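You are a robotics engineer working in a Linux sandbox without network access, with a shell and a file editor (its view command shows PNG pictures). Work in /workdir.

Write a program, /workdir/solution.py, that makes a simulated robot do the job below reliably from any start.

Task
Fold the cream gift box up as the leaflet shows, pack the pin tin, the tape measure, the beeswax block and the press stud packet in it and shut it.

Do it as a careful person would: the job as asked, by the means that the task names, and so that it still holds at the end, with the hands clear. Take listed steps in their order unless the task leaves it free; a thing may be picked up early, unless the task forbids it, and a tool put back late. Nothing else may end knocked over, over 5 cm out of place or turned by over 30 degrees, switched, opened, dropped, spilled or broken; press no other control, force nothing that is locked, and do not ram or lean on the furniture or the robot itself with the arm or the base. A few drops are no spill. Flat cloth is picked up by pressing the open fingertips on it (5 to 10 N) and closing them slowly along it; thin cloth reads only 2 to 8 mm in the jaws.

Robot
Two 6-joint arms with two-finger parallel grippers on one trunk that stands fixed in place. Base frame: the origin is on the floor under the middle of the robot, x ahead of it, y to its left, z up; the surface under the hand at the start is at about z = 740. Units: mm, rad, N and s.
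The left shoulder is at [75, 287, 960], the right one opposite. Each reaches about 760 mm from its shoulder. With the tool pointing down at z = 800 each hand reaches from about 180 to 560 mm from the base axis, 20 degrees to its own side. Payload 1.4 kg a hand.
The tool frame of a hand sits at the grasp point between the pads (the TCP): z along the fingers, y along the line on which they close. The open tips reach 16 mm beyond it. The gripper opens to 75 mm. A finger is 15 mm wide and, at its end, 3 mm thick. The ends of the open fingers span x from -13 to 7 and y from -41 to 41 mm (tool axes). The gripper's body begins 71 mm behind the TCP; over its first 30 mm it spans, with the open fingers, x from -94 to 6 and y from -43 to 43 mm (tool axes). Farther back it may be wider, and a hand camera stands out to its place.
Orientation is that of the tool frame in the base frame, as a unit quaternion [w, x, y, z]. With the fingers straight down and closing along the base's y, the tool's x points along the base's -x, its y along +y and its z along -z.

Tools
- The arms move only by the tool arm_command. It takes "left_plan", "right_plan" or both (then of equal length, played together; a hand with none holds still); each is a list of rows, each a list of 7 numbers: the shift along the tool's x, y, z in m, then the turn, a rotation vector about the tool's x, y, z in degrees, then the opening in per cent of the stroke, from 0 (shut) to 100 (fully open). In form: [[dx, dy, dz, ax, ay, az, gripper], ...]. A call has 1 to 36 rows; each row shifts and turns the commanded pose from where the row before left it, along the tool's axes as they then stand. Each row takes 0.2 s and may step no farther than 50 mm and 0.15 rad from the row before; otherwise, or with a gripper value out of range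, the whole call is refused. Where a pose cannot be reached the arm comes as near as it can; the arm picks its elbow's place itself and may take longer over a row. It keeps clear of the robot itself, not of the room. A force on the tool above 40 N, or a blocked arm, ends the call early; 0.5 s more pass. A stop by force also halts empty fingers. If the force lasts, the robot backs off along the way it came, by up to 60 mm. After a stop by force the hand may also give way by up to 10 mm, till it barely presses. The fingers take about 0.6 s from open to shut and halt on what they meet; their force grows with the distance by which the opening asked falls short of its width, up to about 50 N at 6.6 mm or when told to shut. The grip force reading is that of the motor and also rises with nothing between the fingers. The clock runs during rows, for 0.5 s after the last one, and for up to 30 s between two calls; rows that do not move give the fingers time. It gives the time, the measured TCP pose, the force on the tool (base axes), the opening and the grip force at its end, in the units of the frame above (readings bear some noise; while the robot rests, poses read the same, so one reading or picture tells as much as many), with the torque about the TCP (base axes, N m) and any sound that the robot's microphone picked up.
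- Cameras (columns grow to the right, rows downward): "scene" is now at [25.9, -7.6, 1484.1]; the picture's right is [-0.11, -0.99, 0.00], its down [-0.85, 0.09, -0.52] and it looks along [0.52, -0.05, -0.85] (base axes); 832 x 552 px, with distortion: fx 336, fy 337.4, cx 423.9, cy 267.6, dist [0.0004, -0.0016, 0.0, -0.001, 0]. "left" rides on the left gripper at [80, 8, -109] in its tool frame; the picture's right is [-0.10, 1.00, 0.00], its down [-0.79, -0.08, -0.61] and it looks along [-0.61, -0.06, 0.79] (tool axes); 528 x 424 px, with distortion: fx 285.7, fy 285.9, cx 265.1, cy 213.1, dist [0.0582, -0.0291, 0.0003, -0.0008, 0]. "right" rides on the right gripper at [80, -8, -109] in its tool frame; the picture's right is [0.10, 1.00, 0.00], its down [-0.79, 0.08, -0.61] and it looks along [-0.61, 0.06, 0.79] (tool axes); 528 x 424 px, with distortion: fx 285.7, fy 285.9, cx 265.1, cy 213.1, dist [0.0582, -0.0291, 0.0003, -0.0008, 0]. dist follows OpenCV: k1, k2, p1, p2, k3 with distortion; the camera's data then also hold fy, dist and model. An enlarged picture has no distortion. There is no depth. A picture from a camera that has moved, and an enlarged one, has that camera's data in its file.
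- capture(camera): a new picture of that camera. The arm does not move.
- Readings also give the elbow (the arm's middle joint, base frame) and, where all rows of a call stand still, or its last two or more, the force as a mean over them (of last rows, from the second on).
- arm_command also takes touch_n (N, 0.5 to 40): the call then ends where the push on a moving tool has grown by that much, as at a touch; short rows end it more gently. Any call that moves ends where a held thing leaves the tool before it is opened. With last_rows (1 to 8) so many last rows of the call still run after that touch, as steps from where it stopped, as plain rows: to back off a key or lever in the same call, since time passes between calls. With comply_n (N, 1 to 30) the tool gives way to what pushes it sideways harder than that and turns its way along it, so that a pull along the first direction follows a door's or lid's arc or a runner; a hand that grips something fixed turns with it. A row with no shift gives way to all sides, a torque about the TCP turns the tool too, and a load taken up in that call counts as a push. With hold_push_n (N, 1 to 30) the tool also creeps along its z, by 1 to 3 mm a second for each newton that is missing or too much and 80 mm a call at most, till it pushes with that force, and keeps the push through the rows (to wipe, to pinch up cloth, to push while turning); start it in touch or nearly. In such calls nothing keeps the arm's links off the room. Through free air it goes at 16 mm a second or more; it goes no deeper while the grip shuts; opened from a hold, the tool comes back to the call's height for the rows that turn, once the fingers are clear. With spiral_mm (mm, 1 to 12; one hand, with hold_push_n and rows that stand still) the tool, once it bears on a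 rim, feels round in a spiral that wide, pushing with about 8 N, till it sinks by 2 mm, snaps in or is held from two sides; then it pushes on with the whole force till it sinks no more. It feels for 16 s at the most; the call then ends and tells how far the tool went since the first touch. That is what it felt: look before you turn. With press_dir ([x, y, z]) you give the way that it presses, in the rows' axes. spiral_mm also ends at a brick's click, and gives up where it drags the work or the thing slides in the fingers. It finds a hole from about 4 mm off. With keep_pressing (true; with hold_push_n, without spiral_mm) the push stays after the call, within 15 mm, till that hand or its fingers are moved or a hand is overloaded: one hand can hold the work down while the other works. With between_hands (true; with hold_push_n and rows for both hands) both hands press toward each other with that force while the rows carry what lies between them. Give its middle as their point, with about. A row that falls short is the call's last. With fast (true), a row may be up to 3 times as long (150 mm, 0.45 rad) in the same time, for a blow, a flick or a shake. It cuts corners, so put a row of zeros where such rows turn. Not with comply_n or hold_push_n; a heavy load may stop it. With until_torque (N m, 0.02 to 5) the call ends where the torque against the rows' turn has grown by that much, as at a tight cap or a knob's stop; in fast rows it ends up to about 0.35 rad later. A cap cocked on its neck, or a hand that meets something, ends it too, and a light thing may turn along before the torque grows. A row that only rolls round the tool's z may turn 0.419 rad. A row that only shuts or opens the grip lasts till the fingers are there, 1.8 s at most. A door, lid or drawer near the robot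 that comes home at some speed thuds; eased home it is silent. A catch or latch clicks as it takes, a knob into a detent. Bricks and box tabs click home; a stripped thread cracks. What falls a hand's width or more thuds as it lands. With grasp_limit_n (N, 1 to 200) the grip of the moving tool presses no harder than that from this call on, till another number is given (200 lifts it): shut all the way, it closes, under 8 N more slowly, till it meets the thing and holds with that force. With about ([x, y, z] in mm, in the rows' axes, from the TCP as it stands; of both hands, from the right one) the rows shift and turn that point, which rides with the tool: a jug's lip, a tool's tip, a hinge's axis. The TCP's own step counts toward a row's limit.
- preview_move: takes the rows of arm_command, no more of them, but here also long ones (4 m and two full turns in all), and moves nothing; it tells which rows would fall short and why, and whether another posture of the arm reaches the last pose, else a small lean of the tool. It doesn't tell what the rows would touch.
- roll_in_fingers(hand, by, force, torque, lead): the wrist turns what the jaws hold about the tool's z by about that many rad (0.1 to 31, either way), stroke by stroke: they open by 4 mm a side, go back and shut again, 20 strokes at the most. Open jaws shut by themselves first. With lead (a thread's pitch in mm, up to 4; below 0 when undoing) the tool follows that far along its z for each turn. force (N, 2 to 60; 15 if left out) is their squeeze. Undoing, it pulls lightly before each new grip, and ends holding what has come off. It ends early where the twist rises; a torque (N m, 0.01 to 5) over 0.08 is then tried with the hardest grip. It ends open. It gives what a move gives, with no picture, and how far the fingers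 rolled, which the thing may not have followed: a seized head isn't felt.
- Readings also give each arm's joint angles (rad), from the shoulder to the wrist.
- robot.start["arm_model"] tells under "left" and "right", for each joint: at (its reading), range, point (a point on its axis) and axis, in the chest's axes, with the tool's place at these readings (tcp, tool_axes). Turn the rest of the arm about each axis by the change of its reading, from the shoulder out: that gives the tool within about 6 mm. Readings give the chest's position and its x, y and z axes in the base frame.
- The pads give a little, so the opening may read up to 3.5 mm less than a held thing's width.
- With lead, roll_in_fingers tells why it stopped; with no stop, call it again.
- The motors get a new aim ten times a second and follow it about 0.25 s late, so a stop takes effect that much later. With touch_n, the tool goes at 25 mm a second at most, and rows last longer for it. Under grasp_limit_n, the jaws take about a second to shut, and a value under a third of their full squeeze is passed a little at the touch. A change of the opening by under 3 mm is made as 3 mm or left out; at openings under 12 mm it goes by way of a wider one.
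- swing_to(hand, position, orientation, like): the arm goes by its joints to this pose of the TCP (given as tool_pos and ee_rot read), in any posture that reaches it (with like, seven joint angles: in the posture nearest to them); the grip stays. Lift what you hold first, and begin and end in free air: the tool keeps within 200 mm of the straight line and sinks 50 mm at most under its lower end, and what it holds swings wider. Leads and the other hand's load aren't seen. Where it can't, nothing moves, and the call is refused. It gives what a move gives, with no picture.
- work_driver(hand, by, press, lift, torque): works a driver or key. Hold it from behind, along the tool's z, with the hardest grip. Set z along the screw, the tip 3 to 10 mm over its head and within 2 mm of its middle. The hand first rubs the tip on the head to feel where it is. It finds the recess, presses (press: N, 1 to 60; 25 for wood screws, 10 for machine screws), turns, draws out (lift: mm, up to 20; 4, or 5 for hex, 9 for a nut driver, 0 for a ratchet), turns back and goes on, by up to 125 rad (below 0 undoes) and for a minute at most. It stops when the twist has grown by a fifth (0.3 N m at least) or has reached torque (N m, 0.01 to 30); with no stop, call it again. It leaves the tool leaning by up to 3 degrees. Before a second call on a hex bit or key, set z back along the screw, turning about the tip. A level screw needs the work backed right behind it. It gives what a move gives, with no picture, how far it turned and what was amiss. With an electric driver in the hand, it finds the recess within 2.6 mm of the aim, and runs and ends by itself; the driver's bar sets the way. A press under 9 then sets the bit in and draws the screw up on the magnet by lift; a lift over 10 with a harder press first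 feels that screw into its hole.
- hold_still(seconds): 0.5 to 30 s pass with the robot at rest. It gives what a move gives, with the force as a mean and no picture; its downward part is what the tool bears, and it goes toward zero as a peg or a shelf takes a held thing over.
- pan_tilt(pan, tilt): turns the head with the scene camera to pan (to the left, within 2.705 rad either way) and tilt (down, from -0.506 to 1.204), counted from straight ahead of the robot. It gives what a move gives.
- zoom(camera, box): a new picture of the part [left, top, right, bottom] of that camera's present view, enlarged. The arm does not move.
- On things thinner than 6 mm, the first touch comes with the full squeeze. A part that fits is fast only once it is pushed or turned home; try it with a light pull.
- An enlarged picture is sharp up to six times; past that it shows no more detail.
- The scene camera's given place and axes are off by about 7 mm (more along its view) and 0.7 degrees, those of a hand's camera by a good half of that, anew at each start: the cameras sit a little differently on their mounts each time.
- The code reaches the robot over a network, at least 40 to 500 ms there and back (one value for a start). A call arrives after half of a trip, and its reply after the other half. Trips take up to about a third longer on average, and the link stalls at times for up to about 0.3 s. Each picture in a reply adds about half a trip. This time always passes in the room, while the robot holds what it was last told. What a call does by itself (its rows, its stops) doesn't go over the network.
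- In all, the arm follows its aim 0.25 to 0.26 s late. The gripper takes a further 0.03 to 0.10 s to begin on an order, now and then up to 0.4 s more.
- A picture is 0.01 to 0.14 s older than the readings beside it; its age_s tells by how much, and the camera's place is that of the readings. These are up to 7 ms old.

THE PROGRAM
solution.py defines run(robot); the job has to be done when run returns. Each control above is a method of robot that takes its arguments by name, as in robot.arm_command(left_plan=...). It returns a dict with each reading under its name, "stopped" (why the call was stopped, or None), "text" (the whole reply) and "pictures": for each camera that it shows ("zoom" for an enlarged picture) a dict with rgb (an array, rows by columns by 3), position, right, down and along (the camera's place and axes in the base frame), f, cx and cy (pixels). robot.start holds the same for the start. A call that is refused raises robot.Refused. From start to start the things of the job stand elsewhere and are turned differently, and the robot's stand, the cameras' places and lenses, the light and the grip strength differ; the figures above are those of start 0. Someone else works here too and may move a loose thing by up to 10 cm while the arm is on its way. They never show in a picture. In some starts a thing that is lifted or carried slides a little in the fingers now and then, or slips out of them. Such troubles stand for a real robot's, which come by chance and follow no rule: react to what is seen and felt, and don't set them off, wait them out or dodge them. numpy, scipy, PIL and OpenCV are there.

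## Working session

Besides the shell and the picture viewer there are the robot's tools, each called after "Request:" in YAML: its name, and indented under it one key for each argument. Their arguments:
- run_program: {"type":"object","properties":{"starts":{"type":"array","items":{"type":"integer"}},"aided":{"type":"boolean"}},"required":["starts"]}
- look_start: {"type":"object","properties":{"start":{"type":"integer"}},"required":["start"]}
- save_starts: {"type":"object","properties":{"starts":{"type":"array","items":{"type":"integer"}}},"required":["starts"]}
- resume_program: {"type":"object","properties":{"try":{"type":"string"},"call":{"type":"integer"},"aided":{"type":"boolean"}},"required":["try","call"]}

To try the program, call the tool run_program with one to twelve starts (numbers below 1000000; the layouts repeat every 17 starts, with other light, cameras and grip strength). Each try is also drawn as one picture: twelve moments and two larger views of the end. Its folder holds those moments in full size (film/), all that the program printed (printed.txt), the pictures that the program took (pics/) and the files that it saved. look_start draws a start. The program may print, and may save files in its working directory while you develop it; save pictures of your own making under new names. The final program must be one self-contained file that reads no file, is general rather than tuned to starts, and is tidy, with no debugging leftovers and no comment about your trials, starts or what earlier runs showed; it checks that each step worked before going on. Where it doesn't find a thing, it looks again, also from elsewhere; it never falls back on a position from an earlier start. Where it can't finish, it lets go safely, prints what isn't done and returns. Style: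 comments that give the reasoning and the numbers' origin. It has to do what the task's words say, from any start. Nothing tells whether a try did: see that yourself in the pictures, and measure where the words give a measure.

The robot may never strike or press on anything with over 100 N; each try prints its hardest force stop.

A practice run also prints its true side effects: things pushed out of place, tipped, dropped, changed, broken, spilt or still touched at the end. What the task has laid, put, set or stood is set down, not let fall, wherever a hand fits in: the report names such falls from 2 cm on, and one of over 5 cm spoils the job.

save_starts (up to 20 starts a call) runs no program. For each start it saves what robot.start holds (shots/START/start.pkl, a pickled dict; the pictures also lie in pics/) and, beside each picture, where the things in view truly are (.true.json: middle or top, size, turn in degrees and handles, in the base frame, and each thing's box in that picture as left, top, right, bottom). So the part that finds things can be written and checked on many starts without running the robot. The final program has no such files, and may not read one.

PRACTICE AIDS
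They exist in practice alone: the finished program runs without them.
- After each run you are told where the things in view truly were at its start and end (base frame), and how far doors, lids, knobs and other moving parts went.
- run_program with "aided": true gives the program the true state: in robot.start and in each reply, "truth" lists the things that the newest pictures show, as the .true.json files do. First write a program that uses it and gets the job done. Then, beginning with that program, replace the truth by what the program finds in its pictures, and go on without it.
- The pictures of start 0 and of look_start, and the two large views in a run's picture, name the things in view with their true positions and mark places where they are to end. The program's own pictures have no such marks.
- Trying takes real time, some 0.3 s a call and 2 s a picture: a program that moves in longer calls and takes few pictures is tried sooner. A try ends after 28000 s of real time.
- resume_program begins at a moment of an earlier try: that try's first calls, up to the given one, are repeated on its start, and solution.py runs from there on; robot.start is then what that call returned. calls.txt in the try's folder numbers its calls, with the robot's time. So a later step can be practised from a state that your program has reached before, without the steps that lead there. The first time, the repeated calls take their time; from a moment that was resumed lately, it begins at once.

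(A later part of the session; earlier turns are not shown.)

```bash
cd /workdir; sed -n 1,400p dev/p5_fold.py
```

```text
# ---------------------------------------------------------------- folding the tray

WALL_HANDS = {"near": "right", "far": "left"}
FRONT_WALL = 77.2       # v of the middle of the double front wall


def rest_angle(peak):
    """Where a crease comes to rest after being bent to `peak` degrees: it springs back by about half."""
    return 0.55 * (peak - 7.5)


def crease_torque(degrees):
    """N mm per mm of crease that it takes to hold a crease which has been bent before."""
    return 0.008 * degrees + 0.14


class TrayFolder(Workplace):
    """Steps 2 to 5 of the leaflet. One hand pins the base down while the other folds."""

    def __init__(self, robot):
        super().__init__(robot)
        self.holder = None

    def hold(self, side, spot, R):
        """Pin the base to the table with shut fingertips, the wrist leant out of the other arm's way."""
        if self.holder == (side, spot):
            return
        self.release()
        for hand in SIDES:
            self.park(hand)
        self.look()
        if not self.placed(11, 5):
            self.slide_blank()
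        self.go(side, self.at((*spot, 110), R, 0))
        self.look()
        self.go(side, self.at((*spot, 110), R), self.at((*spot, 12), R), speed=15, settle=True)
        self.go(side, self.at((*spot, 3), R), speed=3)
        # 14 N outweigh the few newtons that a fold takes; the soft wrist gives out at about 18.
        self.go(side, self.at((*spot, 3), R, push=-14 * Z), speed=3)
        self.holder = side, spot
        self.look()

    def release(self):
        if self.holder:
            side, self.holder = self.holder[0], None
            p = self.arms[side].pose()[0]
            self.go(side, Way(p + 2 * Z, push=NO_PUSH), Way(p + 110 * Z), speed=20)
            self.park(side)

    def scoop(self, side, u, edge, rolls=(0, 0)):
        """Get a fingertip under an edge of the blank that lies flat on the table.

        The pad is pressed against the cut edge and raised, and friction takes the edge along. The first stroke
        leaves it a millimetre up; in the second the finger lies down under it. `rolls` tilt the hand sideways,
        upright and lying down, where the reach or the robot's stand asks for that.
        """
        arm, s = self.arms[side], 1 if side == "right" else -1
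        pad, table = np.array([6.0 * (rolls[0] > 0), -30.0 * s, 16.0]), 0.0

        def way(beyond, z, lean=7):
            R = tool(0, lean, 90 * s) @ rot(Y, -np.interp(lean, [7, 30], rolls))
            return self.at((u, edge + s * beyond, table + z), R, 60, point=pad)

        self.go(side, way(-14, 80))
        # The soft arm is sent so far beyond the edge that it presses with 2.7 N, and its sag is made up for.
        give = arm.give(self.axes @ Y) @ self.axes
        beyond, sag = 4 + 2.7 * give[1], 0.5 * s * give[2] / give[1]
        strokes, deeper = 0, 0.0
        for _ in range(5):
            self.go(side, way(-9, 10), way(-8, 5), speed=8, settle=True)
            self.go(side, way(-6, -7), speed=2)
            # That felt for the table, which is not there where the blank overhangs it.
            table = np.clip(self.where(side, pad)[2], -4.5, table + 1)
            self.go(side, way(0, -3 - deeper), way(10, -2 - deeper), way(beyond, (beyond - 10) * sag - 1 - deeper),
                    speed=3)
            if s * (self.where(side, pad)[1] - edge) < beyond / 2:
                strokes += 1
                self.go(side, way(beyond, 2.5 + beyond * sag), speed=1.2, rest=0)
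                if strokes == 2:
                    break
            else:       # the pad has ridden over the edge
                deeper += 1.5
            self.go(side, way(0, 3), way(-8, 5), speed=3, rest=0)
        else:
            raise Trouble("the fingertip does not catch the blank's edge")
        for far, z, lean in ((beyond, 4, 15), (beyond, 7, 30), (beyond, 9, 45), (beyond + 7, 10, 50), (32, 12, 50)):
            self.go(side, way(far, z + min(beyond, 15) * sag, lean), speed=1.5, spin=0.08, rest=0)

    def lift_wall(self, wall):
        """Start a side wall's crease by one of its ears, which is much easier to scoop up than the wall."""
        side = WALL_HANDS[wall]
        arm, s = self.arms[side], 1 if side == "right" else -1
        ear = "near back ear" if wall == "near" else "far front ear"
        raised, opened = self.frame(ear, {ear: 48}), self.angle(wall)     # so steep that the hand clears the table

        def way(slant, grip, above=0.0):
            return self.astride(raised, (-129 * s, -105 * s), 90 * s - slant, s, grip, above)

        def lifted(degrees):
            return carried(held, raised, self.frame(ear, {ear: 48, wall: degrees}))

        def on_ear(z):
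            return self.at((-107 * s, -118 * s, z), tool(0, 30, 90 * s), 0)

        self.doubt([wall, ear], 12)
        self.scoop(side, *((-126, -136.3, (0, -7)) if wall == "near" else (122, 136.3, (10, 10))))
        slant = next((slant for slant in range(6, -25, -3) if arm.can(way(slant, 16))), 0)
        self.go(side, *[way(slant, grip, grip / 2 - 1) for grip in (55, 40, 28, 16)], speed=5)
        self.go(side, way(slant, 16), speed=5)
        gripped = self.shut(side)
        if gripped:
            held = Way(*arm.pose(), 0, NO_PUSH)
            peak = next((a for a in range(52, 20, -2) if arm.can(lifted(a + 2))), 20)
            self.go(side, *map(lifted, np.linspace(opened, peak, 8)[1:]), speed=8, spin=0.1)
            gripped = arm.width > 0.5
            self.go(side, *map(lifted, np.linspace(peak, rest_angle(peak - 2), 4)[1:]), speed=8, spin=0.1)
            self.expect(wall, rest_angle(peak - 8), 2 if gripped else 8)
            self.expect(ear, 10, 6)
        self.go(side, Way(None, grip=24), rest=2)
        self.go(side, backed(arm.way, 45), backed(arm.way, 45, 20), speed=15)
        if gripped:
            # An ear left over 28 degrees up would dig into the table and jam the wall, so it is smoothed down
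            # again. That is done close to the wall's crease, which then bears almost nothing.
            self.go(side, on_ear(65), on_ear(42), speed=15, settle=True)
            self.go(side, on_ear(3), speed=6, rest=15)
            self.go(side, on_ear(80), speed=15)

    def push_wall(self, wall, peak):
        """Push a started side wall far over the base with one pad, and keep it there while the crease sets."""
        side, s = WALL_HANDS[wall], 1 if wall == "far" else -1
        arm = self.arms[side]

        def pad(grip):
            return np.array([7.0, grip / 2, 16.0])

        def way(out, z, push=(0, 0)):
            # Wide jaws keep the inner finger off the wall while that is low; narrow ones keep the hands apart.
            # The right hand leans toward the robot, away from the left one, as soon as the stand leaves room.
            grip, toward = 66 if out > -5 else 44, 90 * -s - np.interp(out, [20, 60], [20, 0] if s < 0 else [0, 0])
            return self.at((s * (96 + out), 25 * s, z), tool(-90 * s, 38 if s > 0 else 30, toward), grip,
                           (s * push[0], 0, push[1]), pad(grip))

        def felt():
            """How far the pad has got, and the wall's angle that this tells."""
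            now = self.where(side, pad(arm.grip))[[0, 2]] * [s, 1] - [96, 0]
            return now, np.degrees(np.arccos(min(1, (now[0] - 1) / 55))) if now[0] > 1 else bearing(now - [1, CARD])

        angle, force, bias, done = self.angle(wall), 0.5, np.zeros(2), []
        ears = [f"{wall} {end} ear" for end in ("front", "back")]
        self.doubt([wall, *ears], 30)
        out, z = 55 * cs(angle - 8)[0] + 9, np.clip(55 * cs(angle)[1] - 16, 5, 43)
        self.go(side, way(out, 85))
        self.go(side, way(out, z), speed=15, settle=True)
        if angle < 50:
            # Pressed on the wall's edge with 2.4 N, the pad takes it along its arc by friction.
            below, force = 55 * cs(angle)[1] - z, 2.4
            arc = [55 * cs(a) + [1, -below] for a in np.linspace(angle, 58, 6)]
            self.go(side, way(*arc[0]), *[way(*arc[0], (-part * force, 0)) for part in (0.3, 0.6, 1)], speed=4, rest=2)
            self.go(side, *[way(*spot, (-force, 0)) for spot in arc[1:]], speed=3)
            angle = felt()[1]
        goal = angle
        for _ in range(20):
            # Up to the upright the pad rubs under the wall's edge; from there it bears 42 mm up the wall.
            before, goal = goal, min(angle + 13, peak)
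            wanted = (np.array([55 * cs(goal)[0] + 1, np.clip(55 * cs(goal)[1] - 13, 5, 43)]) if goal < 90
                      else 42 * cs(goal) + [1, CARD])
            normal = cs(max(goal, 80) + 90)
            force += 0.02 * (goal - before)
            done.append((goal, way(*wanted + bias, force * normal)))
            self.go(side, done[-1][1], speed=8)
            # How far the pad lags tells the force that is missing.
            now, reached = felt()
            angle, lag, direction = max(angle, reached), wanted - now, self.axes @ [s * normal[0], 0, normal[1]]
            force = np.clip(force + 0.6 * (lag @ normal) / (direction @ arm.give(direction)), 0, 9)
            bias = np.clip(bias + 0.5 * (lag - normal * (lag @ normal)), -8, 8)
            if angle > peak - 2:
                break
        self.rig.wait(20)       # gains about 10 degrees
        back = [step._replace(p=step.p + 3 * Z) for goal, step in done[::-1] if goal > 100]
        self.go(side, *back, way(0, 48), way(12, 85), speed=10)
        self.expect(wall, rest_angle(angle) + 10, 8)
        for ear in ears:
            self.expect(ear, -25, 15)       # the table has levered them outward

    def side_wall(self, wall):
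        if wall == "near":
            self.hold("left", (30, 45), tool(-20, 33, -65))
        else:
            self.goal = self.later_goal
            self.hold("right", (-30, -45), tool(0, 28, 55))
        peak = 156
        for _ in range(7):
            if self.angle(wall) < 9:
                self.lift_wall(wall)
            else:
                self.push_wall(wall, peak)
                peak = min(peak + 6, 170)
            self.park(WALL_HANDS[wall])
            self.look()
            # A wall that leans out would not stop the front wall.
            if self.angle(wall) > 87:
                return
        raise Trouble(f"the {wall} side wall does not stay up")

    def fold_ear(self, side, ear, peak, wait):
        """Sweep an ear in with the pads, then pinch it toward its wall so that it springs back to square."""
        wall, end, _ = ear.split()
        arm, su, sv = self.arms[side], 1 if wall == "far" else -1, 1 if end == "front" else -1

        def way(spot, z, grip, finger, R, push=(0, 0)):
            """A pad (finger 1: the outer one) at a spot given outward from the corner, along v and inward along u."""
            return self.at((su * (96 + z * cs(self.angle(wall))[0] - spot[1]), sv * (77.3 + spot[0]), z), R, grip,
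                           (-su * push[1], sv * push[0], 0), np.array([-6, finger * su * sv * grip / 2, 16]))

        def force(degrees, radius):
            return 62 * crease_torque(degrees) / radius * cs(degrees + 90)

        def low(spot, z, push=(0, 0)):
            # Tilted so that the pad's end touches first, but not toward the robot's stand while that is near.
            tilt = 6 if wall == "far" else np.interp(spot[1], [-40, -10], [0, -9])
            return way(spot, z, 70, 1, rot(Y, tilt) @ tool(-90 * sv, 38), push)

        def swept(degrees):
            # Past the corner the outer finger closes onto the wall's outside and takes the ear's pull.
            return way(38 * cs(degrees), 30, 62 if degrees < 105 else 38 * cs(degrees)[1] - 1, -1, R,
                       force(degrees, 38) * [1, degrees < 90])

        self.doubt([ear], 40)
        if self.angle(ear) < 40:
            # Pushed near its foot the ear folds; pushed at its top it would tip the wall.
            spot = 30, min(-14, 59 * cs(self.angle(ear))[1] - 12)
            self.go(side, low(spot, 75))
            self.go(side, low(spot, 15), speed=15, settle=True)
            for stroke in ((-15, 0, 15, 30), (45, 60), (75, 90)):
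                self.go(side, *[low(42 * cs(a), 15, force(a, 44)) for a in stroke], speed=6)
            self.go(side, *[low(42 * cs(a), 15) for a in (70, 50, 35)], low((40, 24), 75), speed=12)
        R = tool(-90 * sv, 33 if ear == "far front ear" else 30)
        self.expect(wall, 90, 1.5)
        self.go(side, way((50, 28), 75, 62, -1, R))
        self.go(side, way((50, 28), 30, 62, -1, R), speed=15, settle=True)
        for stroke in ((60, 75, 90, 104), (110,), (122, 135)):
            self.go(side, *map(swept, stroke), speed=6, rest=2)
        grips = np.linspace(arm.way.grip, 2 * CARD + 38 * np.tan(np.radians(180 - peak)), 4)[1:]
        self.go(side, *[way((-38, grip), 30, grip, -1, R, (-0.6, 0)) for grip in grips], speed=5, rest=3)
        self.rig.wait(wait)
        self.go(side, *[backed(swept(a), 0) for a in (135, 122, 110)], speed=8)
        self.go(side, *[backed(swept(a), 0) for a in (95, 70)], way((16, 36), 85, 62, -1, R), speed=10)
        self.expect(ear, 90, 15)

    def ear(self, ear):
        side = "left" if "front" in ear else "right"
        if side == "right":
            self.hold("left", (0, 60), tool(-20, 33, -65))
        else:
            self.hold("right", (-15, -45), tool(10, 28, 70))
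        for peak, wait, least in ((161, 6, 84), (163, 8, 78), (165, 15, 72)):
            self.fold_ear(side, ear, peak, wait)
            self.park(side)
            self.look()
            # An ear that stands out over the next wall's crease would keep that wall down.
            if self.angle(ear) > least:
                return
        raise Trouble(f"the {ear} does not stay in")

    def front_way(self, v, z, lean, grip, finger, push=(0, 0), u=0):
        """A pad of the left hand (finger 1: the outer one) at the front wall, the jaws closing along v."""
        return self.at((u, v, z), tool(0, lean, -90), grip, (0, *push), np.array([0, finger * grip / 2, 16]))

    def inner_face(self, front, top, along):
        """The v and z of a spot on the inner wall's underside, and the way to push it; `top` is its two creases."""
        R, t = self.frame("inner", {"front": front, "rim": top / 2, "inner": top / 2})
        return ((R @ [0, 139.4 + along, -CARD / 2] + t - self.origin) @ self.axes)[1:], (R[:, 2] @ self.axes)[1:]

    def start_front_wall(self):
        """Raise the front wall once, so that it stays half up and leaves room for the fingers behind it."""
        self.hold("right", (-15, -45), tool(10, 28, 70))
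        for _ in range(6):
            self.doubt(["front"], 15)
            self.scoop("left", 0, 192.5)
            faces = {a: self.inner_face(a, a / 10, 25) for a in (15, 25, 35, 45, 55, 65, 72, 80)}
            self.go("left", *[self.front_way(*spot, 50, 60, 1, normal * (0.0225 * a + 0.2))
                              for a, (spot, normal) in faces.items()], speed=8)
            self.go("left", *[self.front_way(*faces[a][0], 50, 60, 1) for a in (72, 55, 35)],
                    self.front_way(200, 40, 50, 60, 1), self.front_way(200, 110, 45, 60, 1), speed=15)
            self.expect("front", 30, 14)
            self.park("left")
            self.look()
            if self.angle("front") > 22:
                return
        raise Trouble("the front wall does not come up")

    def roll_inner_wall(self):
        """Push the front wall against the side walls, and roll the inner wall over the ears down to the floor."""
        arm, way = self.arms["left"], self.front_way
        self.go("left", way(200, 110, 45, 8, -1))
        self.go("left", way(200, 42, 45, 8, -1), way(185, 42, 45, 8, -1), speed=15, settle=True)
        faces = {a: self.inner_face(a, (a - 35) / 5.3, 30) for a in (35, 45, 57, 69, 80, 88)}
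        self.go("left", *[way(*spot + [3, 0], 45, 8, -1, normal * (0.019 * a + 0.17))
                          for a, (spot, normal) in faces.items()], speed=6, rest=2)
        force, angle, goal = 2.0, 10, 10
        for _ in range(26):
            before, goal = goal, min(angle + 14, 135)
            force += 0.02 * (goal - before)
            (v, z), normal = self.inner_face(90, goal, 34)
            lean = np.interp(goal, [10, 90, 135], [45, 15, 0])
            # The outer finger comes down well outside the front wall, and closes onto it once it is past the top.
            outer = np.interp(goal, [104, 122], [89, 81])
            grip = np.clip((outer - v) / cs(lean)[0], 6, 60) if goal >= 85 else np.interp(goal, [10, 50], [8, 50])
            push = min(force * normal[0], -1.5), force * normal[1]
            self.go("left", way(v + 3 * (goal < 80), z, lean, grip, -1, push), speed=6)
            now = self.where("left", np.array([0, -arm.width / 2, 16]))[1:]
            angle = max(angle, bearing((now[1] - 57.5, 77.8 - now[0])) + 2)
            direction = self.axes @ np.r_[0, normal]
            force = np.clip(force + 0.6 * ((v, z) - now) @ normal / (direction @ arm.give(direction)), 0, 14)
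            if angle > 122:
                break
        else:
            raise Trouble("the inner wall does not roll over")
        for z, force in ((28, 7), (18, 8), (10, 8), (5, 8), (5, 12)):
            self.go("left", way(80, z, 0, 25, 1, (-1.5, -force)), speed=5, rest=2)
            if self.where("left")[2] < 8:
                break
        for grip in (20, 16, 12, 8, 4, 0):
            self.go("left", way(80, 5, 0, grip, 1, (-1.5, -2)), speed=5, rest=2)

    def lock_tabs(self):
        """Pinch the double wall so lightly that the inner layer can slide, and draw it down into the slots."""
        arm, way = self.arms["left"], self.front_way
        for u, squeeze in ((0, 7), (0, 12), (-35, 7), (35, 7)):
            self.rig.let_go("left", 14)
            self.go("left", way(85, 14, 0, 14, 1, u=u), speed=8, rest=2)
            self.go("left", way(FRONT_WALL, 14, 0, 0, 0, u=u), speed=8, rest=10, squeeze=squeeze)
            if not 4 < arm.width < 9:       # two layers of card and the ears between them
                break
            for force in (5, 9, 12, 15):
                if self.rig.clicks < 2:
                    self.go("left", way(FRONT_WALL, 12, 0, 0, 0, (0, -force), u), speed=4, rest=3)
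            if self.rig.clicks >= 2:
                break
        self.rig.let_go("left", 24)
        self.go("left", way(88, 10, 0, 24, 1, u=u), way(88, 90, 0, 24, 1, u=u), speed=15)

    def inner_wall(self):
        if self.rig.clicks < 2:
            self.hold("right", (-15, -45), tool(10, 28, 70))
            self.doubt(["front", "rim", "inner"], 25)       # they spring back part of the way if this fails
            self.roll_inner_wall()
            self.lock_tabs()
        if self.rig.clicks < 2:
            raise Trouble("the tabs have not clicked into their slots")
        for crease in CREASES:
            if crease in ("near", "far", "front", "rim", "inner") or "ear" in crease.split():
                self.expect(crease, 90, 1.5)
        self.release()
        self.park("left")
        self.look()


# ---------------------------------------------------------------- the lid

# For each panel of the lid: where the jaws take it and the fingers' heading, on the flat blank; how far it is
# bent, and for how long; the back wall's angle, and the tray's place at the beginning and at the end of that.
# Tray and back wall move along so that the right wrist stays within its range and off its own shoulder, and the
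# lid off the robot's stand.
# The flap is bent only a little: its spring against the front wall is what keeps the lid shut.
Bend = namedtuple("Bend", "spot pointing peak wait least back start end")
BENDS = {
    "near wing": Bend((-128, -254), 68, 164, 15, 83, 24, place_of(365, -50, 16), place_of(365, -50, -6)),
    "far wing": Bend((127, -255), 97, 162, 15, 83, 64, place_of(388, 6, -28), place_of(388, 6, -28)),
    "flap": Bend((0, -312), 60, 110, 0, 45, 32, place_of(383, -50, 5), place_of(383, -50, 5)),
}
PACKING_PLACE = place_of(365, -70, -8)      # the left hand reaches into the tray, and the right one behind the lid


class LidFolder(Workplace):
    """Steps 6 to 8 of the leaflet. The left hand holds and turns the tray by its front wall."""

    def __init__(self, robot):
        super().__init__(robot)
        self.has_tray = False

    def take_tray(self):
        if not self.has_tray:
            R = tool(0, 0, -90)
            self.go("left", self.at((0, FRONT_WALL, 100), R, 36))
            self.look()
            self.go("left", self.at((0, FRONT_WALL, 100), R), self.at((0, FRONT_WALL, 18), R), speed=15, settle=True)
            self.has_tray = self.shut("left", 25)
            if not self.has_tray:
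                raise Trouble("the front wall is not between the fingers")
            self.look()

    def leave_tray(self):
        if self.has_tray:
            self.has_tray = False
            self.rig.let_go("left", 24)
            self.go("left", backed(self.arms["left"].way, 70), speed=15)
            self.park("left")
```

```bash
cd /workdir; sed -n 400,630p dev/p5_fold.py; cat dev/p6_run.py
```

```text
    def tray_way(self, place=None, tilt=0.0):
        """The left hand's way point for another place or tilt of the tray."""
        way = carried(self.arms["left"].way, self.frame("base"), self.frame("base", {"base": tilt}, place))
        return way._replace(push=NO_PUSH)

    def move_tray(self, goal):
        self.take_tray()
        for _ in range(3):
            if np.linalg.norm((self.place - goal)[:2]) < 8 and abs(self.place[2] - goal[2]) < 0.06:
                return
            self.go("left", *map(self.tray_way, np.linspace(self.place, goal, 5)), speed=8, spin=0.06, rest=2,
                    settle=True)
            self.est.forget(PLACE, [4, 4, 0.03], goal)
            self.look()
        raise Trouble("the tray does not follow the hand")

    def set_tray_ready(self):
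        self.move_tray(PACKING_PLACE)
        self.leave_tray()

    def raise_lid(self):
        """Tip the tray so that the right hand gets under the flap, and raise back wall and lid by it."""
        pad = np.array([0.0, -37.0, 16.0])

        def under(v, z):
            return self.at((0, v, z), tool(0, 50, 90), 74, point=pad)

        def lifted(back, lid, force=0.0):
            R, t = self.frame("flap", {"back": back, "lid": lid, "flap": lid / 6})
            return self.at((R @ [0, -305, -1] + t - self.origin) @ self.axes, tool(0, 50, 90) @ rot(Y, -min(back, 20)),
                           74, force * R[:, 2] @ self.axes, pad)

        self.move_tray(place_of(365, -110, -12))
        for _ in range(3):
            self.doubt(["back"], 15)
            self.go("right", under(-353, 90))
            self.go("right", under(-346, 6), speed=15, settle=True)
            level = self.tray_way()
            self.go("left", self.tray_way(tilt=8), speed=4, spin=0.04, rest=2)
            self.go("right", under(-301, 8), speed=8)
            self.go("left", level, level._replace(push=-12 * Z), speed=4, spin=0.04)
            self.go("right", *[lifted(a, min(0.7 * a, 11), 0.8) for a in (6, 12, *range(20, 90, 10))],
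                    lifted(90, 15, 0.8), speed=12)
            self.rig.wait(5)
            self.go("right", *[lifted(a, (a - 40) / 4.5) for a in (80, 70, 60, 50, 42)], speed=15)
            self.go("right", backed(self.arms["right"].way, 70), speed=15)
            self.go("left", level, speed=4)
            self.expect("back", 30, 14)
            self.expect("lid", 6, 3)
            self.park("right")
            self.look()
            if self.angle("back") > 25:
                return
        raise Trouble("the back wall does not come up")

    def eased(self, way):
        """A way point of the right hand, rolled about the jaws' axis as little as brings it into reach."""
        ways = (way._replace(R=way.R @ rot(Y, degrees)) for degrees in (0, 10, -10, 20, -20, 30, -30))
        return next(filter(self.arms["right"].can, ways), way)

    def bend(self, panel, more):
        """Take a wing or the flap between the jaws and swing it about its crease."""
        arm, plan = self.arms["right"], BENDS[panel]
        peak, swing = plan.peak + more, plan.end - plan.start

        def share(degrees):
            return np.clip((degrees - 30) / 100, 0, 1)

        def place(degrees):
            return here + swing * (share(degrees) - share(first))

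        def way(degrees, place, grip=None):
            angles = {panel: degrees, "back": np.interp(degrees, [90, peak], [back, plan.back])}
            return self.astride(self.frame(panel, angles, place), plan.spot, plan.pointing, 1, grip)

        self.move_tray(plan.start + swing * share(self.angle(panel)))
        here, first, back = self.place, self.angle(panel), self.angle("back")
        self.doubt([panel], 30)
        self.doubt(["back", "lid", "flap"], 6)      # these are carried along, or brushed by the hand
        take = way(first, here, 44)
        if panel == "flap":
            # In line with the flap of a low lid, the wrist would lie on the table and the camera at the robot's
            # stand. So the hand slopes down by at least 33 degrees, and the jaws begin the bend as they shut.
            first = max(first, 33 - back - self.angle("lid"))
            take = take._replace(R=way(first, here).R)
        self.go("right", self.eased(backed(take, 50)), speed=20)
        self.go("right", take, speed=12, settle=True)
        if self.shut("right"):
            # Steps this small are one row each for both hands, which keeps them in time.
            stroke = np.linspace(first, peak, 34)[1:]
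            stroke = stroke[:max(1, arm.gets_through([way(a, place(a)) for a in stroke]))]
            top, rest = stroke[-1], rest_angle(stroke[-1]) + (5 if plan.wait else 2)
            self.rig.move(speed=20, spin=0.13, right=[way(a, place(a)) for a in stroke],
                          left=[self.tray_way(place(a)) for a in stroke])
            self.est.x[PLACE] = place(top)
            if plan.wait:
                self.rig.wait(plan.wait)
            self.go("right", *[way(a, place(top)) for a in np.linspace(top, rest, 8)[1:]], speed=10, spin=0.1)
            self.expect(panel, rest, 8)
        self.go("right", Way(None, grip=24), rest=2)
        self.go("right", self.eased(backed(arm.way, 50)), speed=15)

    def lid_panel(self, panel):
        for more in (0, 4, 8):
            self.bend(panel, more)
            self.park("right")
            self.look()
            if self.angle(panel) > BENDS[panel].least:
                return
        raise Trouble(f"the lid's {panel} does not stay folded")

    def behind_lid(self, degrees, along=80, force=0.0):
        """The right hand's shut tips on the lid's outside; `degrees` runs from 0, flat open, to 180, shut."""
        back = min(90, degrees - np.interp(degrees, [20, 60, 104], [4, 8, 14]))
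        normal = cs(90 - degrees)
        spot = [-79.6, CARD / 2] + 55 * cs(180 - back) + along * cs(180 - degrees) - 2 * normal
        return self.at((0, *spot), tool(0, 50, 90), 0, (0, *force * normal))

    def lid_corner(self, rise, flap, force=0.7, thrust=0.0, up=0.0, wider=0.0):
        """The left hand astride the corner of lid and flap: one pad 23 mm up the lid, one 33 mm down the flap."""
        corner = [-79.6, 56.5] + 151.4 * cs(rise)
        a = corner - 23 * cs(rise) + cs(rise + 90)
        b = corner + 33 * cs(rise - flap) + cs(rise - flap + 90)
        return self.at((0, *(a + b) / 2 + [0, up]), tool(0, -bearing(b - a), -90), np.linalg.norm(b - a) + wider,
                       (0, *force * cs(rise - 90) - thrust * cs(rise)))

    def lid_rise(self, lid, flap):
        """Look at the nearly shut box, with the lid's and the flap's creases expected near these angles."""
        self.expect("back", 88, 2)
        self.expect("lid", lid, 12)
        self.expect("flap", flap, 14)
        self.look()
        return 180 - self.angle("back") - self.angle("lid")

    def swing_lid(self):
        """Bring the lid over till its wings are inside the side walls; the left hand keeps the tray from sliding."""
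        def before_wall(v, z):
            return self.at((0, v, z), tool(0, 45, -90), 0)

        self.go("left", before_wall(105, 110))
        self.look()
        self.go("left", before_wall(105, 80), before_wall(92, 48), speed=15, settle=True)
        self.go("left", before_wall(82, 48), speed=3)
        opened = self.angle("back") + self.angle("lid")
        if opened < 70:
            beneath = [backed(self.behind_lid(opened, along), 0, up)
                       for along, up in ((175, 55), (175, -25), (135, -20))]
            self.go("right", *beneath[:2], speed=20, settle=True)
            self.go("right", beneath[2], speed=8)
        else:
            self.go("right", self.behind_lid(opened - 25), speed=20, settle=True)
        self.go("right", *[self.behind_lid(a, np.interp(a, [30, 95], [135, 80]), np.interp(a, [30, 110], [0.5, 2]))
                           for a in np.linspace(min(opened, 135), 142, 16)], speed=9)
        # The box slides a little against the soft hand, so the last bit is done by sight.
        degrees = 150
        for _ in range(5):
            self.go("right", self.behind_lid(degrees, force=2), speed=6, rest=2)
            rise = self.lid_rise(62, 60)
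            if abs(rise - 29) < 4:
                break
            degrees += np.clip(0.6 * (rise - 29), -4, 4)
        else:
            raise Trouble("the lid does not come over")
        # The push is now steep enough for the table's friction to hold the box.
        self.go("left", before_wall(95, 48), speed=4)
        self.go("left", before_wall(115, 55), before_wall(140, 190), speed=20)
        if abs(self.lid_rise(62, 60) - 29) > 8:
            raise Trouble("the box has slid from under the lid")

    def tuck_flap(self):
        """Pinch the flap under the lid, lower it behind the front wall, and hand the lid over to the right hand."""
        def behind_wall(v, z, force=0.0):
            return self.at((0, v, z), tool(0, 50, 90), 0, force * Y)

        corner = self.lid_corner
        above = corner(28, 62, 0, up=60)
        self.go("left", above._replace(p=above.p + 20 * self.axes[:, 1], R=self.axes @ tool(0, 25, -90)), speed=20)
        self.go("left", corner(28, 66, 0, up=26, wider=4), speed=10, settle=True)
        self.go("left", corner(28, 66, 0.5, wider=2), speed=5, rest=2)
        # The pads would slide off the corner unless they are thrust onto it; the right hand takes that thrust.
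        self.go("right", backed(self.arms["right"].way, 20), behind_wall(-110, 95), speed=12)
        self.lid_rise(62, 64)
        self.go("right", behind_wall(-105, 70), behind_wall(-96, 44), speed=12, settle=True)
        self.go("right", behind_wall(-82, 44, 0.3), speed=3)
        for rise, flap, thrust in ((28, 76, 1.5), (28, 86, 2.5), (28, 97, 3), (28, 108, 3),
                                   (22, 108, 2.5), (17, 108, 2.5), (13, 108, 2.5), (13, 108, 0)):
            self.rig.move(left=[corner(rise, flap, thrust=thrust)], right=[behind_wall(-82, 44, thrust)],
                          speed=4.5, rest=2)
        self.go("right", behind_wall(-95, 50), behind_wall(-95, 90), self.behind_lid(150), self.behind_lid(158),
                speed=12)
        self.go("right", self.behind_lid(165, force=1), speed=5, rest=2)
        loose = corner(13, 108, 0, wider=6)
        self.go("left", loose, backed(loose, 50), speed=8, rest=2)
        self.lid_rise(78, 95)
        if self.angle("flap") < 70:     # it has sprung out again; pressing the lid now would flatten it
            raise Trouble("the flap is not behind the front wall")

    def press_lid(self):
        def over_wall(z, force=0.0):
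            return self.at((0, 60, z), tool(0, 30, -90), 0, -force * Z)

        for degrees in (173, 179):
            self.go("right", self.behind_lid(degrees, force=2.5), speed=4, rest=2)
        self.go("left", over_wall(90))
        self.go("left", over_wall(66), speed=10, settle=True)
        for force in (3, 7):
            self.go("left", over_wall(57, force), speed=5, rest=2)
        way = self.arms["right"].way
        self.go("right", backed(way, 0, 10), backed(way, 90), speed=12)
        self.go("left", over_wall(60), over_wall(150), speed=8)

    def shut_lid(self):
        if self.angle("back") > 70:     # an attempt has failed, and the lid has probably sprung open again
            for crease, degrees in (("back", 42), ("lid", rest_angle(self.angle("lid"))), ("flap", 58)):
                self.expect(crease, degrees, 12)
            self.look()
        off = self.place - PACKING_PLACE
        if np.linalg.norm(off[:2]) > 35 or abs(off[2]) > 0.2:
            self.set_tray_ready()
        self.swing_lid()
        self.tuck_flap()
        self.press_lid()
        for side in SIDES:
            self.park(side)
        self.rig.wait(5)        # a lid that does not hold has risen by then
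        if self.lid_rise(80, 88) > 6.5:
            raise Trouble("the lid does not stay shut")



# ---------------------------------------------------------------- the job

class Job(Packer, TrayFolder, LidFolder):

    def steps(self):
        """What is to be done, in the leaflet's order, with the packing before the lid is shut."""
        return [
            ("find the flat box", self.find_blank),
            ("calibrate the arms", self.calibrate),
            ("choose the place of work", self.choose_place),
            ("clear the place of work", self.clear_table),
            ("slide the box there", self.slide_blank),
            ("calibrate the arms there", self.calibrate),
            *[(f"fold up the {wall} side wall", partial(self.side_wall, wall)) for wall in ("near", "far")],
            *[(f"fold in the {wall} {end} ear", partial(self.ear, f"{wall} {end} ear"))
              for end in ("back", "front") for wall in ("near", "far")],
            ("fold up the front wall", self.start_front_wall),
            ("roll the inner wall over and lock its tabs", self.inner_wall),
            ("fold up the back wall with the lid", self.raise_lid),
            *[(f"fold in the lid's {panel}", partial(self.lid_panel, panel)) for panel in BENDS],
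            ("set the tray ready for packing", self.set_tray_ready),
            ("pack the four things", self.pack),
            ("shut the lid", self.shut_lid),
        ]

    def stand_back(self):
        """Set down what is carried, take all load off the box, and draw both hands out of it."""
        if self.still_held():
            way = self.arms["left"].way
            self.put(way.p[:2], way.R, 0.0, [way.p])
        self.holder, self.has_tray = None, False
        for side, arm in self.arms.items():
            self.rig.let_go(side, min(75, arm.width + 16))
        for side, arm in self.arms.items():
            if arm.way.p[2] < TABLE_Z + 110:
                ways = backed(arm.way, 40), backed(arm.way, 20, 20), backed(arm.way, 0, 40)
                self.go(side, next(filter(arm.can, ways), arm.way), speed=10)
            self.park(side)


def run(robot):
    job = Job(robot)
    steps = job.steps()
    for index, (name, step) in enumerate(steps):
        for _ in range(3):
            try:
                step()
                break
            except (Trouble, robot.Refused) as trouble:
                print(f"Trying to {name}: {trouble}")
            try:
                job.stand_back()
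            except (Trouble, robot.Refused) as trouble:
                print(f"Standing back: {trouble}")
        else:
            print("Not done: " + "; ".join(name for name, _ in steps[index:]))
            return
    print("The box is folded, packed and shut.")
```

```bash
cd /workdir; cat dev/p3_place.py; cat dev/mk.py; cat dev/wrap.py
```

```text
# ---------------------------------------------------------------- moving and looking

NO_PUSH = np.zeros(3)
# Out of the head camera's view of the work.
PARK = {"left": Way(np.array([330.0, 380.0, 960.0]), DOWN, 75, NO_PUSH),
        "right": Way(np.array([300.0, -480.0, 960.0]), tool(-30), 75, NO_PUSH)}
HEAD = (-0.1, 1.1)      # pan and tilt that show the whole table
# Shift in x and y, height, twist and tilt of the hand: different enough to tell the joints' errors apart.
CALIBRATION_VIEWS = ((0, 0, 130, 0, 0), (30, 40, 110, -55, 10), (-20, 40, 110, 55, 10), (0, 60, 90, 0, 25))
SLIDE_FORCE = 5.0       # N a hand; the rubber tips hold the card about twice as well as the table does


def place_of(x, y, degrees):
    return np.array([x, y, np.radians(degrees)], float)


def carried(way, before, after):
    """A way point taken along by a panel that moves from one frame to another."""
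    step = after[0] @ before[0].T
    return way._replace(p=step @ (way.p - before[1]) + after[1], R=step @ way.R)


def backed(way, distance, up=0.0):
    """A way point drawn back along the fingers, bearing on nothing."""
    return way._replace(p=way.p - distance * way.R[:, 2] + up * Z, push=NO_PUSH)


class Workplace:
    """Moves given in the box's frame (u, v, height over the table), and the looks that keep that frame true."""

    def __init__(self, robot):
        self.robot, self.rig = robot, Rig(robot)
        self.arms, self.est = self.rig.arms, Estimate(self.rig)
        self.tables = {camera: table_colour(picture["rgb"]) for camera, picture in robot.start["pictures"].items()}
        self.scene = None       # the head camera's whole view
        self.goal = None        # where the blank is folded
        self.later_goal = None  # the same once the near wall is up

    @property
    def place(self):
        return self.est.x[PLACE].copy()

    @property
    def axes(self):
        return turn(Z * self.place[2])

    @property
    def origin(self):
        return np.r_[self.place[:2], TABLE_Z]

    def angle(self, crease):
        return np.degrees(self.est.x[FOLDS][CREASES.index(crease)])

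    def expect(self, crease, degrees, spread=1.0):
        i = FOLDS.start + CREASES.index(crease)
        self.est.forget(slice(i, i + 1), np.radians(spread), np.radians(degrees))

    def doubt(self, creases, degrees):
        """Have the next look search for creases that may have moved by about so much."""
        for crease in creases:
            i = FOLDS.start + CREASES.index(crease)
            self.est.loosen(slice(i, i + 1), np.radians(degrees))

    def frame(self, panel, angles=(), place=None):
        """A panel's frame as it is, or as it would be with some creases at other angles."""
        angles = dict(angles)
        return panel_frames(self.place if place is None else place,
                            np.radians([angles.get(name, self.angle(name)) for name in CREASES]))[panel]

    def at(self, p, R, grip=None, push=NO_PUSH, point=TIP):
        """The way point that puts a point of the tool at a place of the box's frame."""
        R = self.axes @ R
        return Way(self.origin + self.axes @ p - R @ (point - TIP), R, grip, self.axes @ push)

    def where(self, side, point=TIP):
        """The place of a point of the tool in the box's frame."""
        p, R = self.arms[side].pose()
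        return (p + R @ (point - TIP) - self.origin) @ self.axes

    @staticmethod
    def astride(frame, spot, pointing, flip, grip, above=0.0):
        """Jaws either side of a panel; the spot and the fingers' heading are given on the flat blank."""
        (R, t), z, y = frame, heading(pointing), flip * Z
        return Way(R @ np.r_[spot, above] + t, R @ np.c_[np.cross(y, z), y, z], grip, NO_PUSH)

    def go(self, side, *ways, **options):
        self.rig.move(**{side: list(ways)}, **options)

    def shut(self, side, force=200):
        """Shut the jaws; tells whether card is between them (it reads about 1.2 mm, nothing reads 0)."""
        self.go(side, Way(None, grip=0), rest=4 if force == 200 else 6, squeeze=force)
        return self.arms[side].width > 0.5

    def park(self, side):
        """Straight up over everything that stands on the table, then aside."""
        way = self.arms[side].way
        if np.linalg.norm(way.p - PARK[side].p) > 60:
            up = backed(way, 0, max(0.0, TABLE_Z + 110 - way.p[2]))
            self.go(side, *[up] * bool(self.arms[side].can(up)), PARK[side], speed=35)

    def picture(self, camera):
        return View(self.robot.capture(camera=camera)["pictures"][camera], camera, self.tables[camera])

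    def turn_head(self, pan, tilt):
        self.robot.pan_tilt(pan=pan, tilt=tilt)
        self.scene = self.picture("scene")

    def zoom(self, points, margin):
        """An enlarged picture from the head round some points, with a margin in pixels of the whole view."""
        px = self.scene.pixels((points - self.scene.p) @ self.scene.R)
        middle, half = (px.max(0) + px.min(0)) / 2, np.ptp(px, axis=0) / 2 + margin
        size = np.array(self.scene.rgb.shape[1::-1]) - 1
        half = size * min(0.5, (half / size).max())
        middle = np.clip(middle, half, size - half)
        reply = self.robot.zoom(camera="scene", box=[int(c) for c in (*(middle - half), *(middle + half))])
        return View(reply["pictures"]["zoom"], "scene", self.tables["scene"])

    def look(self):
        """Find the box again: it creeps under the fingers, and someone may have moved it."""
        self.est.loosen(PLACE, [6, 6, 0.04])
        for margin in (28, 90):
            view = self.zoom(np.vstack(corners(panel_frames(self.place, self.est.x[FOLDS]))), margin)
            before = self.place
            if self.est.see_box(view) >= 60 and (margin > 28 or np.linalg.norm((self.place - before)[:2]) < 35):
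                return
        raise Trouble("the box is not where it was, and is not to be seen nearby")

    def find_blank(self):
        for side in SIDES:
            self.park(side)
        for pan in (0.0, -0.4, 0.4):
            self.turn_head(HEAD[0] + pan, HEAD[1])
            self.est.forget(PLACE, [300, 300, 3], [400, -150, 0])
            # Walls and floor can have the card's colour too, so only what the table surrounds counts.
            table = cv2.findNonZero(cv2.morphologyEx(np.uint8(self.scene.table), cv2.MORPH_OPEN, np.ones((15, 15))))
            if table is not None:
                self.scene.card &= cv2.fillPoly(np.zeros(self.scene.card.shape), [cv2.convexHull(table)], 1) > 0
            found = self.est.see_box(self.scene, anywhere=True) >= 150
            if found:
                break
        else:
            raise Trouble("the flat box is not to be seen")
        if pan:
            self.turn_head(*HEAD)
        self.look()

    def choose_place(self):
        """The box is folded where both arms reach all round it, as far out as the leaflet leaves room."""
        xs, ys = np.arange(400.0, 680, 4), np.arange(-480.0, 160, 4)
        view = self.zoom(np.array([[x, y, TABLE_Z] for x in xs[[0, -1]] for y in ys[[0, -1]]]), 10)
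        free = np.uint8(self.est.from_above(view, view.table, xs, ys, TABLE_Z) > 0.5)
        for points in corners(panel_frames(self.place, self.est.x[FOLDS])):
            cv2.fillPoly(free, [np.int32((points[:, 1::-1] - [ys[0], xs[0]]) / 4)], 1)
        # Of what covers the table, only the leaflet is wider than 140 mm.
        leaflet = cv2.morphologyEx(1 - cv2.morphologyEx(free, cv2.MORPH_CLOSE, np.ones((4, 4))), cv2.MORPH_OPEN,
                                   np.ones((9, 35)), borderType=cv2.BORDER_CONSTANT, borderValue=0)
        room = 4 * np.minimum(cv2.distanceTransform(1 - leaflet, cv2.DIST_L2, 5), 100)

        def furthest(points, margin):
            for x in range(382, 360, -3):
                place = place_of(x, -110, 10)
                cells = (place[:2] + points @ turn(-Z * place[2])[:2, :2] - [xs[0], ys[0]]) / 4
                if room[tuple(np.int32(cells).T)].min() > margin:
                    break
            return place

        # The right hand needs room between the near wall and the robot's stand; later the left one needs it
        # between the far wall and the leaflet.
        far_edge = [(140, -263), (140, -191), (150, -116), (151, -50), (151, 30), (150, 116)]
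        self.goal, self.later_goal = furthest(far_edge, 3), furthest(far_edge + [(168, 25), (160, 110)], 12)

    def calibrate(self):
        """Fit each arm's joint errors (centimetres at the tips) to its camera's views of the flat blank."""
        for side, sign in (("right", -1), ("left", 1)):
            arm, good = self.arms[side], 0
            brightest = self.robot.start["pictures"][side]["rgb"].max(2)
            self.est.loosen(OFFSET[side], 0.004)
            for x, y, height, twist, tilt in CALIBRATION_VIEWS:
                target = self.origin + [x, sign * (y + 30) - 30, height]
                azimuth, distance = arm.radial(target)
                # A blank out of reach is looked at from afar.
                target -= heading(azimuth) * max(0.0, distance - 560)
                lean = np.clip((distance - 380) / 6, 0, 45) + tilt
                ways = (Way(target + up * Z, tool(azimuth + twist * k, min(lean + more, 55), azimuth), 75, NO_PUSH)
                        for k, more, up in ((1, 0, 0), (1, 10, 0), (0.5, 10, 0), (1, -10, 30), (0.5, 20, 0)))
                way = next(filter(arm.can, ways), None)
                if way is not None:
                    self.go(side, way, speed=40, rest=2)
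                    self.rig.settle(side, within=3)
                    view = self.picture(side)
                    # The fingers are dark in all of their camera's pictures, the blank's slits beside them only in one.
                    brightest = np.maximum(brightest, view.rgb.max(2))
                    self.est.see_fingertips(view, brightest)
                    good += self.est.see_outline(view, 48) >= 40
            self.park(side)
            if good < 2:
                raise Trouble(f"the {side} hand's camera does not make out the flat box")

    def lean_out(self, side, p):
        """Fingers down at a place, leant as far as the reach needs."""
        azimuth, distance = self.arms[side].radial(p)
        return tool(azimuth, np.clip((distance - 440) / 4.2, 15 if distance > 300 else 0, 46))

    def placed(self, shift, degrees):
        off = self.place - self.goal
        return np.linalg.norm(off[:2]) < shift and abs(off[2]) < np.radians(degrees)

    def on_blank(self, side, spot, place, height, push=NO_PUSH):
        p = np.r_[place[:2], TABLE_Z + height] + turn(Z * place[2]) @ np.r_[spot, 0]
        return Way(p, self.lean_out(side, p), 0, push)

    def drag(self, sides, end):
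        """Draw the blank to a place under fingertips that press on it, in steps that keep the hands in time."""
        spots, start = {side: self.where(side)[:2] for side in sides}, self.place
        bias = dict.fromkeys(sides, NO_PUSH)

        def lag(side, place):
            return (self.on_blank(side, spots[side], place, 0).p - self.arms[side].pose()[0]) * [1, 1, 0]

        count = int(max(np.linalg.norm(lag(side, end)) for side in sides) / 30) + 1
        for index, place in enumerate([*np.linspace(start, end, count + 1)[1:], end, end, end]):
            ahead = {side: lag(side, place) for side in sides}
            if index >= count and max(map(np.linalg.norm, ahead.values())) < 3:
                break
            # The table's friction, about half of the load, would hold the soft arms back by centimetres.
            pushes = {s: SLIDE_FORCE * (0.5 * d / max(np.linalg.norm(d), 3) - Z) for s, d in ahead.items()}
            ways = {s: self.on_blank(s, spots[s], place, 2, pushes[s]) for s in sides}
            self.rig.move(speed=8, rest=2, **{s: [way._replace(p=way.p + bias[s])] for s, way in ways.items()})
            bias = {side: np.clip(bias[side] + 0.6 * lag(side, place), -20, 20) for side in sides}
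        self.est.forget(PLACE, [8, 8, 0.05], end)

    def slide_blank(self):
        """Bring the blank to its place of work: two hands turn it, one only shifts it."""
        for _ in range(6):
            if self.placed(7, 3):
                return
            start, end = self.place, self.goal.copy()
            end[2] = start[2] + np.clip(end[2] - start[2], -0.9, 0.9)
            spots = {"left": (0, 55), "right": (0, -210)}       # on the base and on the lid
            if not all(self.arms[s].can(self.on_blank(s, spots[s], place, z))
                       for s in SIDES for place in (start, end) for z in (2, 80)):
                spots, end[2] = {"right": (0, -40)}, start[2]

            def over(height, push=NO_PUSH):
                return {s: [self.on_blank(s, spot, start, height, push)] for s, spot in spots.items()}

            self.rig.move(**over(110))
            self.look()
            if np.linalg.norm((self.place - start)[:2]) > 15:
                continue
            self.rig.move(speed=15, settle=True, **over(10))
            self.rig.move(speed=3, **over(2, -SLIDE_FORCE * Z))
            for _ in range(3 if len(spots) == 2 else 1):
                self.drag(list(spots), end)
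                self.look()
                if self.placed(5, 2):
                    break
            tips = {s: self.arms[s].pose()[0] for s in spots}
            self.rig.move(speed=15, **{s: [Way(p + 3 * Z, push=NO_PUSH), Way(p + 110 * Z)] for s, p in tips.items()})
            self.rig.move(speed=40, **{s: [PARK[s]] for s in spots})
            self.look()
        raise Trouble("the flat box does not follow the fingers")

#!/usr/bin/env python3
"""mk.py | mk.py final | mk.py RUN (list states) | mk.py RUN CALL [code] ; env LAST=step to stop before"""
import sys,pickle,glob,base64,ast,os
os.chdir('/workdir'); a=sys.argv[1:]
src='\n\n'.join(open(f).read().strip('\n')+'\n' for f in sorted(glob.glob('dev/p[1-6]_*.py')))
if a[:1]!=['final']:
    blob=None
    if a:
        d=(glob.glob(f'runs/{a[0]}')+glob.glob(f'runs/{a[0]}_*'))[0]; S=pickle.load(open(d+'/states.pkl','rb'))
        if len(a)==1: print(d,*[f'{k}:{v[0][:22]}' for k,v in S.items()],sep=' | '); sys.exit()
        blob=base64.b64encode(S[int(a[1])][1]).decode(); print(d,a[1],S[int(a[1])][0])
    src+=f"\nBLOB={blob!r}\nCODE={(a[2] if len(a)>2 else None)!r}\nLAST={os.environ.get('LAST')}\n"+open('dev/wrap.py').read()
ast.parse(src); open('solution.py','w').write(src); print('built',len(src.split('\n')),'lines')


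# ================================================================ dev wrapper
import base64, pickle, sys, time, traceback
np.set_printoptions(precision=1, suppress=True, linewidth=250)
TN={'back wall':'back','front wall':'front','right side':'near','left side':'far','wall top':'rim','inner wall':'inner','right back ear':'near back ear','right front ear':'near front ear','left back ear':'far back ear','left front ear':'far front ear','right lid wing':'near wing','left lid wing':'far wing','lid':'lid','lid flap':'flap'}
SHORT={k:(''.join(w[0] for w in k.split()) if ' ' in k else k) for k in CREASES}
LOGF=open('log.txt','w'); STATES={}; LOOKS=[]; G={}
def log(*a): print(*a,file=LOGF,flush=True)
_print=print
def print(*a,**k):
    _print(*a,**k)
    if 'file' not in k: log('PRINT',*a)
class Spy:
    def __init__(s,r,n): s.r,s.n,s.t,s.ang,s.place,s.things,s.pending=r,n,0,{},None,{},None; s.take(r.start)
    def take(s,r):
        s.t=r.get('t') or s.t; ch={}
        for t in r.get('truth',[]):
            if t['name']=='cream gift box': s.place=np.array([*t['centre'][:2],t['yaw']%360-180,t['tilt']])
            elif 'now' in t:
                k=TN[t['name'][15:]]
                if abs(t['now']-s.ang.get(k,0))>0.7: ch[k]=s.ang[k]=t['now']
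            elif t['name'] in ITEMS: s.things[t['name']]=t
        return ch
    def flush(s):
        if s.pending is None: return
        (k,kw,r,who,ch),s.pending=s.pending,None; job=G.get('job'); o=''
        for h in SIDES:
            if h+'_plan' in kw:
                a=job.arms[h]; A=job.axes; o+=f"{h[0].upper()}{job.where(h).round().astype(int)} e{(a.pose()[0]-a.way.p)@A} f{a.way.push@A if a.way.push.any() else ''} w{a.width:.1f} "
        txt=[l[:150] for l in r.get('text','').split('\n') if l.strip() and not l.startswith(('t:','left_','right_','chest','head','truth','picture','left joints','right joints','stops so far'))] if k in('arm_command','hold_still') else []
        log(s.n,f'{s.t:.0f}',who,k if k!='arm_command' else '',o,*[f'{SHORT[c]}={v:.0f}' for c,v in ch.items()],*txt)
    def __getattr__(s,k):
        f=getattr(s.r,k)
        if k in('Refused','start'): return f
        def g(**kw):
            s.flush(); fr=sys._getframe(1)
            while fr.f_code.co_name in('move','go','settle','wait','picture','zoom','shut','let_go','<listcomp>','<dictcomp>'): fr=fr.f_back
            r=f(**kw); s.n+=1; s.pending=(k,kw,r,fr.f_code.co_name,s.take(r)); return r
        return g
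def enc(o):
    if isinstance(o,(Way,Sighting)): return ('@'+type(o).__name__,tuple(o))
    if isinstance(o,View): return ('@View',dict({k:v for k,v in o.__dict__.items() if k in('camera','f','centre','dist','p','R')},rgb=np.zeros((*o.rgb.shape[:2],0))))
    if isinstance(o,Arm): return ('@Arm',enc(o.__dict__))
    if isinstance(o,dict): return {k:enc(v) for k,v in o.items()}
    return o
def dec(o):
    if isinstance(o,dict): return {k:dec(v) for k,v in o.items()}
    if isinstance(o,tuple) and o and isinstance(o[0],str) and o[0].startswith('@'):
        c=globals()[o[0][1:]]
        if c in(Way,Sighting): return c(*o[1])
        n=c.__new__(c); n.berth=32.0; n.__dict__.update(dec(o[1])); return n
    return o
def snap(job): return pickle.dumps((enc({k:v for k,v in job.__dict__.items() if k not in('robot','rig','est')}),job.est.x,job.est.P,job.rig.clicks,G.get('step',0),job.robot.n,job.robot.ang))
def restore(job,robot,blob):
    d,x,P,clicks,G['first'],n,ang=pickle.loads(blob); job.__dict__.update(dec(d)); job.robot=robot; robot.n=n; robot.ang=dict(ang,**robot.ang)
    job.rig=Rig.__new__(Rig); job.rig.robot,job.rig.arms,job.rig.clicks=robot,job.arms,clicks; job.est=Estimate(job.rig); job.est.x,job.est.P=x,P; job.est.seen=x[FOLDS].copy(); job.__dict__.setdefault('later_goal',job.goal)
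_Job=Job
class Job(_Job):
    def __init__(s,robot):
        G['job']=s
        if BLOB: restore(s,robot,base64.b64decode(BLOB))
        else: _Job.__init__(s,robot)
    def steps(s):
        def wrap(i,name,f):
            def g():
                G['step']=i; s.robot.flush(); log(f'== STEP {i} {name} (call {s.robot.n}, cpu {time.process_time():.0f})'); STATES[s.robot.n]=(name,snap(s))
                try: f()
                except Exception: s.robot.flush(); log(traceback.format_exc(limit=-4)); raise
            return name,g
        out=[wrap(i,*x) for i,x in enumerate(_Job.steps(s))][G.get('first',0):LAST]
        if CODE: out[0]=wrap(G.get('first',0),'custom',lambda:exec(CODE,globals(),{'job':s}))
        return out
    def look(s):
        sp=s.robot; spread=np.sqrt(np.diag(s.est.P))[FOLDS]; before=s.est.x[FOLDS].copy()
        try: _Job.look(s)
        finally:
            sp.flush(); o=f'   LOOK {s.place*[1,1,57.3]}'
            if sp.place is not None: o+=f' d{s.place*[1,1,57.3]-sp.place[:3]}'+(f' tilt{sp.place[3]}' if sp.place[3] else '')
            log(o,*[f'{SHORT[k]}:{np.degrees(b):.0f}>{s.angle(k):.0f}/{sp.ang.get(k,0):.0f}' for k,d,b in zip(CREASES,spread,before) if d>.04 or abs(s.angle(k)-sp.ang.get(k,s.angle(k)))>5])
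    def see_items(s):
        try: return _Job.see_items(s)
        finally:
            s.robot.flush(); T=s.robot.things
            log('   ITEMS',*[f"{k.split()[0]}{v.xy}{v.yaw:.0f} s{v.score:.2f}"+(f" d{v.xy-T[k]['centre'][:2]}" if k in T else '') for k,v in s.items.items()])
def marked(name):
    f=getattr(_Job,name)
    def g(s,*a,**k):
        s.robot.flush(); log(f'-- {name}',*[x for x in a if isinstance(x,(str,int))],f'(call {s.robot.n})'); STATES.setdefault(s.robot.n,(name,snap(s))); return f(s,*a,**k)
    setattr(Job,name,g)
for _n in 'lift_wall push_wall fold_ear roll_inner_wall lock_tabs bend swing_lid tuck_flap press_lid pick put stand_back'.split(): marked(_n)
def spied(name):
    f=getattr(Estimate,name)
    def g(s,view,*a,**k):
        job=G['job']; sp=job.robot; rec=dict(fn=name,n=sp.n,state=snap(job),place=sp.place,things=dict(sp.things),camera=view.camera,args=[tuple(x) if isinstance(x,tuple) else x for x in a],kw=k)
        r=f(s,view,*a,**k); who=sys._getframe(1).f_code.co_name
        if who!='see_box': LOOKS.append(rec)
        if who in('calibrate','pick','find_blank'):
            sp.flush(); log('   ',name,r if name!='find_item' or r is None else f"{r.xy} {r.yaw} s{r.score:.2f}",*([(s.x[OFFSET[view.camera]]*1000).round(),s.x[PLACE]*[1,1,57.3]] if name=='see_outline' else []))
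        return r
    setattr(Estimate,name,g)
for _n in('see_box','see_outline','find_item'): spied(_n)
_note=Rig.note
JLOG=[]; ROWS={h:[] for h in SIDES}
_row=Arm.row
def row(s,a,b,grip):
    if sys._getframe(1).f_code.co_name!='<genexpr>': ROWS[s.side].append(b.copy())
    return _row(s,a,b,grip)
Arm.row=row
def note(s,r):
    _note(s,r); sp=s.robot
    for h,a in s.arms.items():
        JLOG.append(dict(n=sp.n,who=sp.pending and sp.pending[3],side=h,rows=np.array(ROWS[h]),command=a.command.copy(),aim=a.aim.copy(),drag=a.drag.copy(),q=a.q.copy(),lead=a.lead.copy(),push=a.way.push,width=a.width,force=a.force,stopped=r.get('stopped'),z=a.pose()[0][2]-TABLE_Z,settle=sys._getframe(2).f_code.co_name=='settle')); ROWS[h]=[]
    sp.flush(); return r
Rig.note=note
_run=run
def run(robot):
    sp=Spy(robot,0)
    try: _run(sp)
    finally:
        sp.flush(); pickle.dump(STATES,open('states.pkl','wb')); pickle.dump(LOOKS,open('looks.pkl','wb')); pickle.dump(JLOG,open('joints.pkl','wb')); _print(f'calls {sp.n} t {sp.t:.0f} cpu {time.process_time():.0f}')
```

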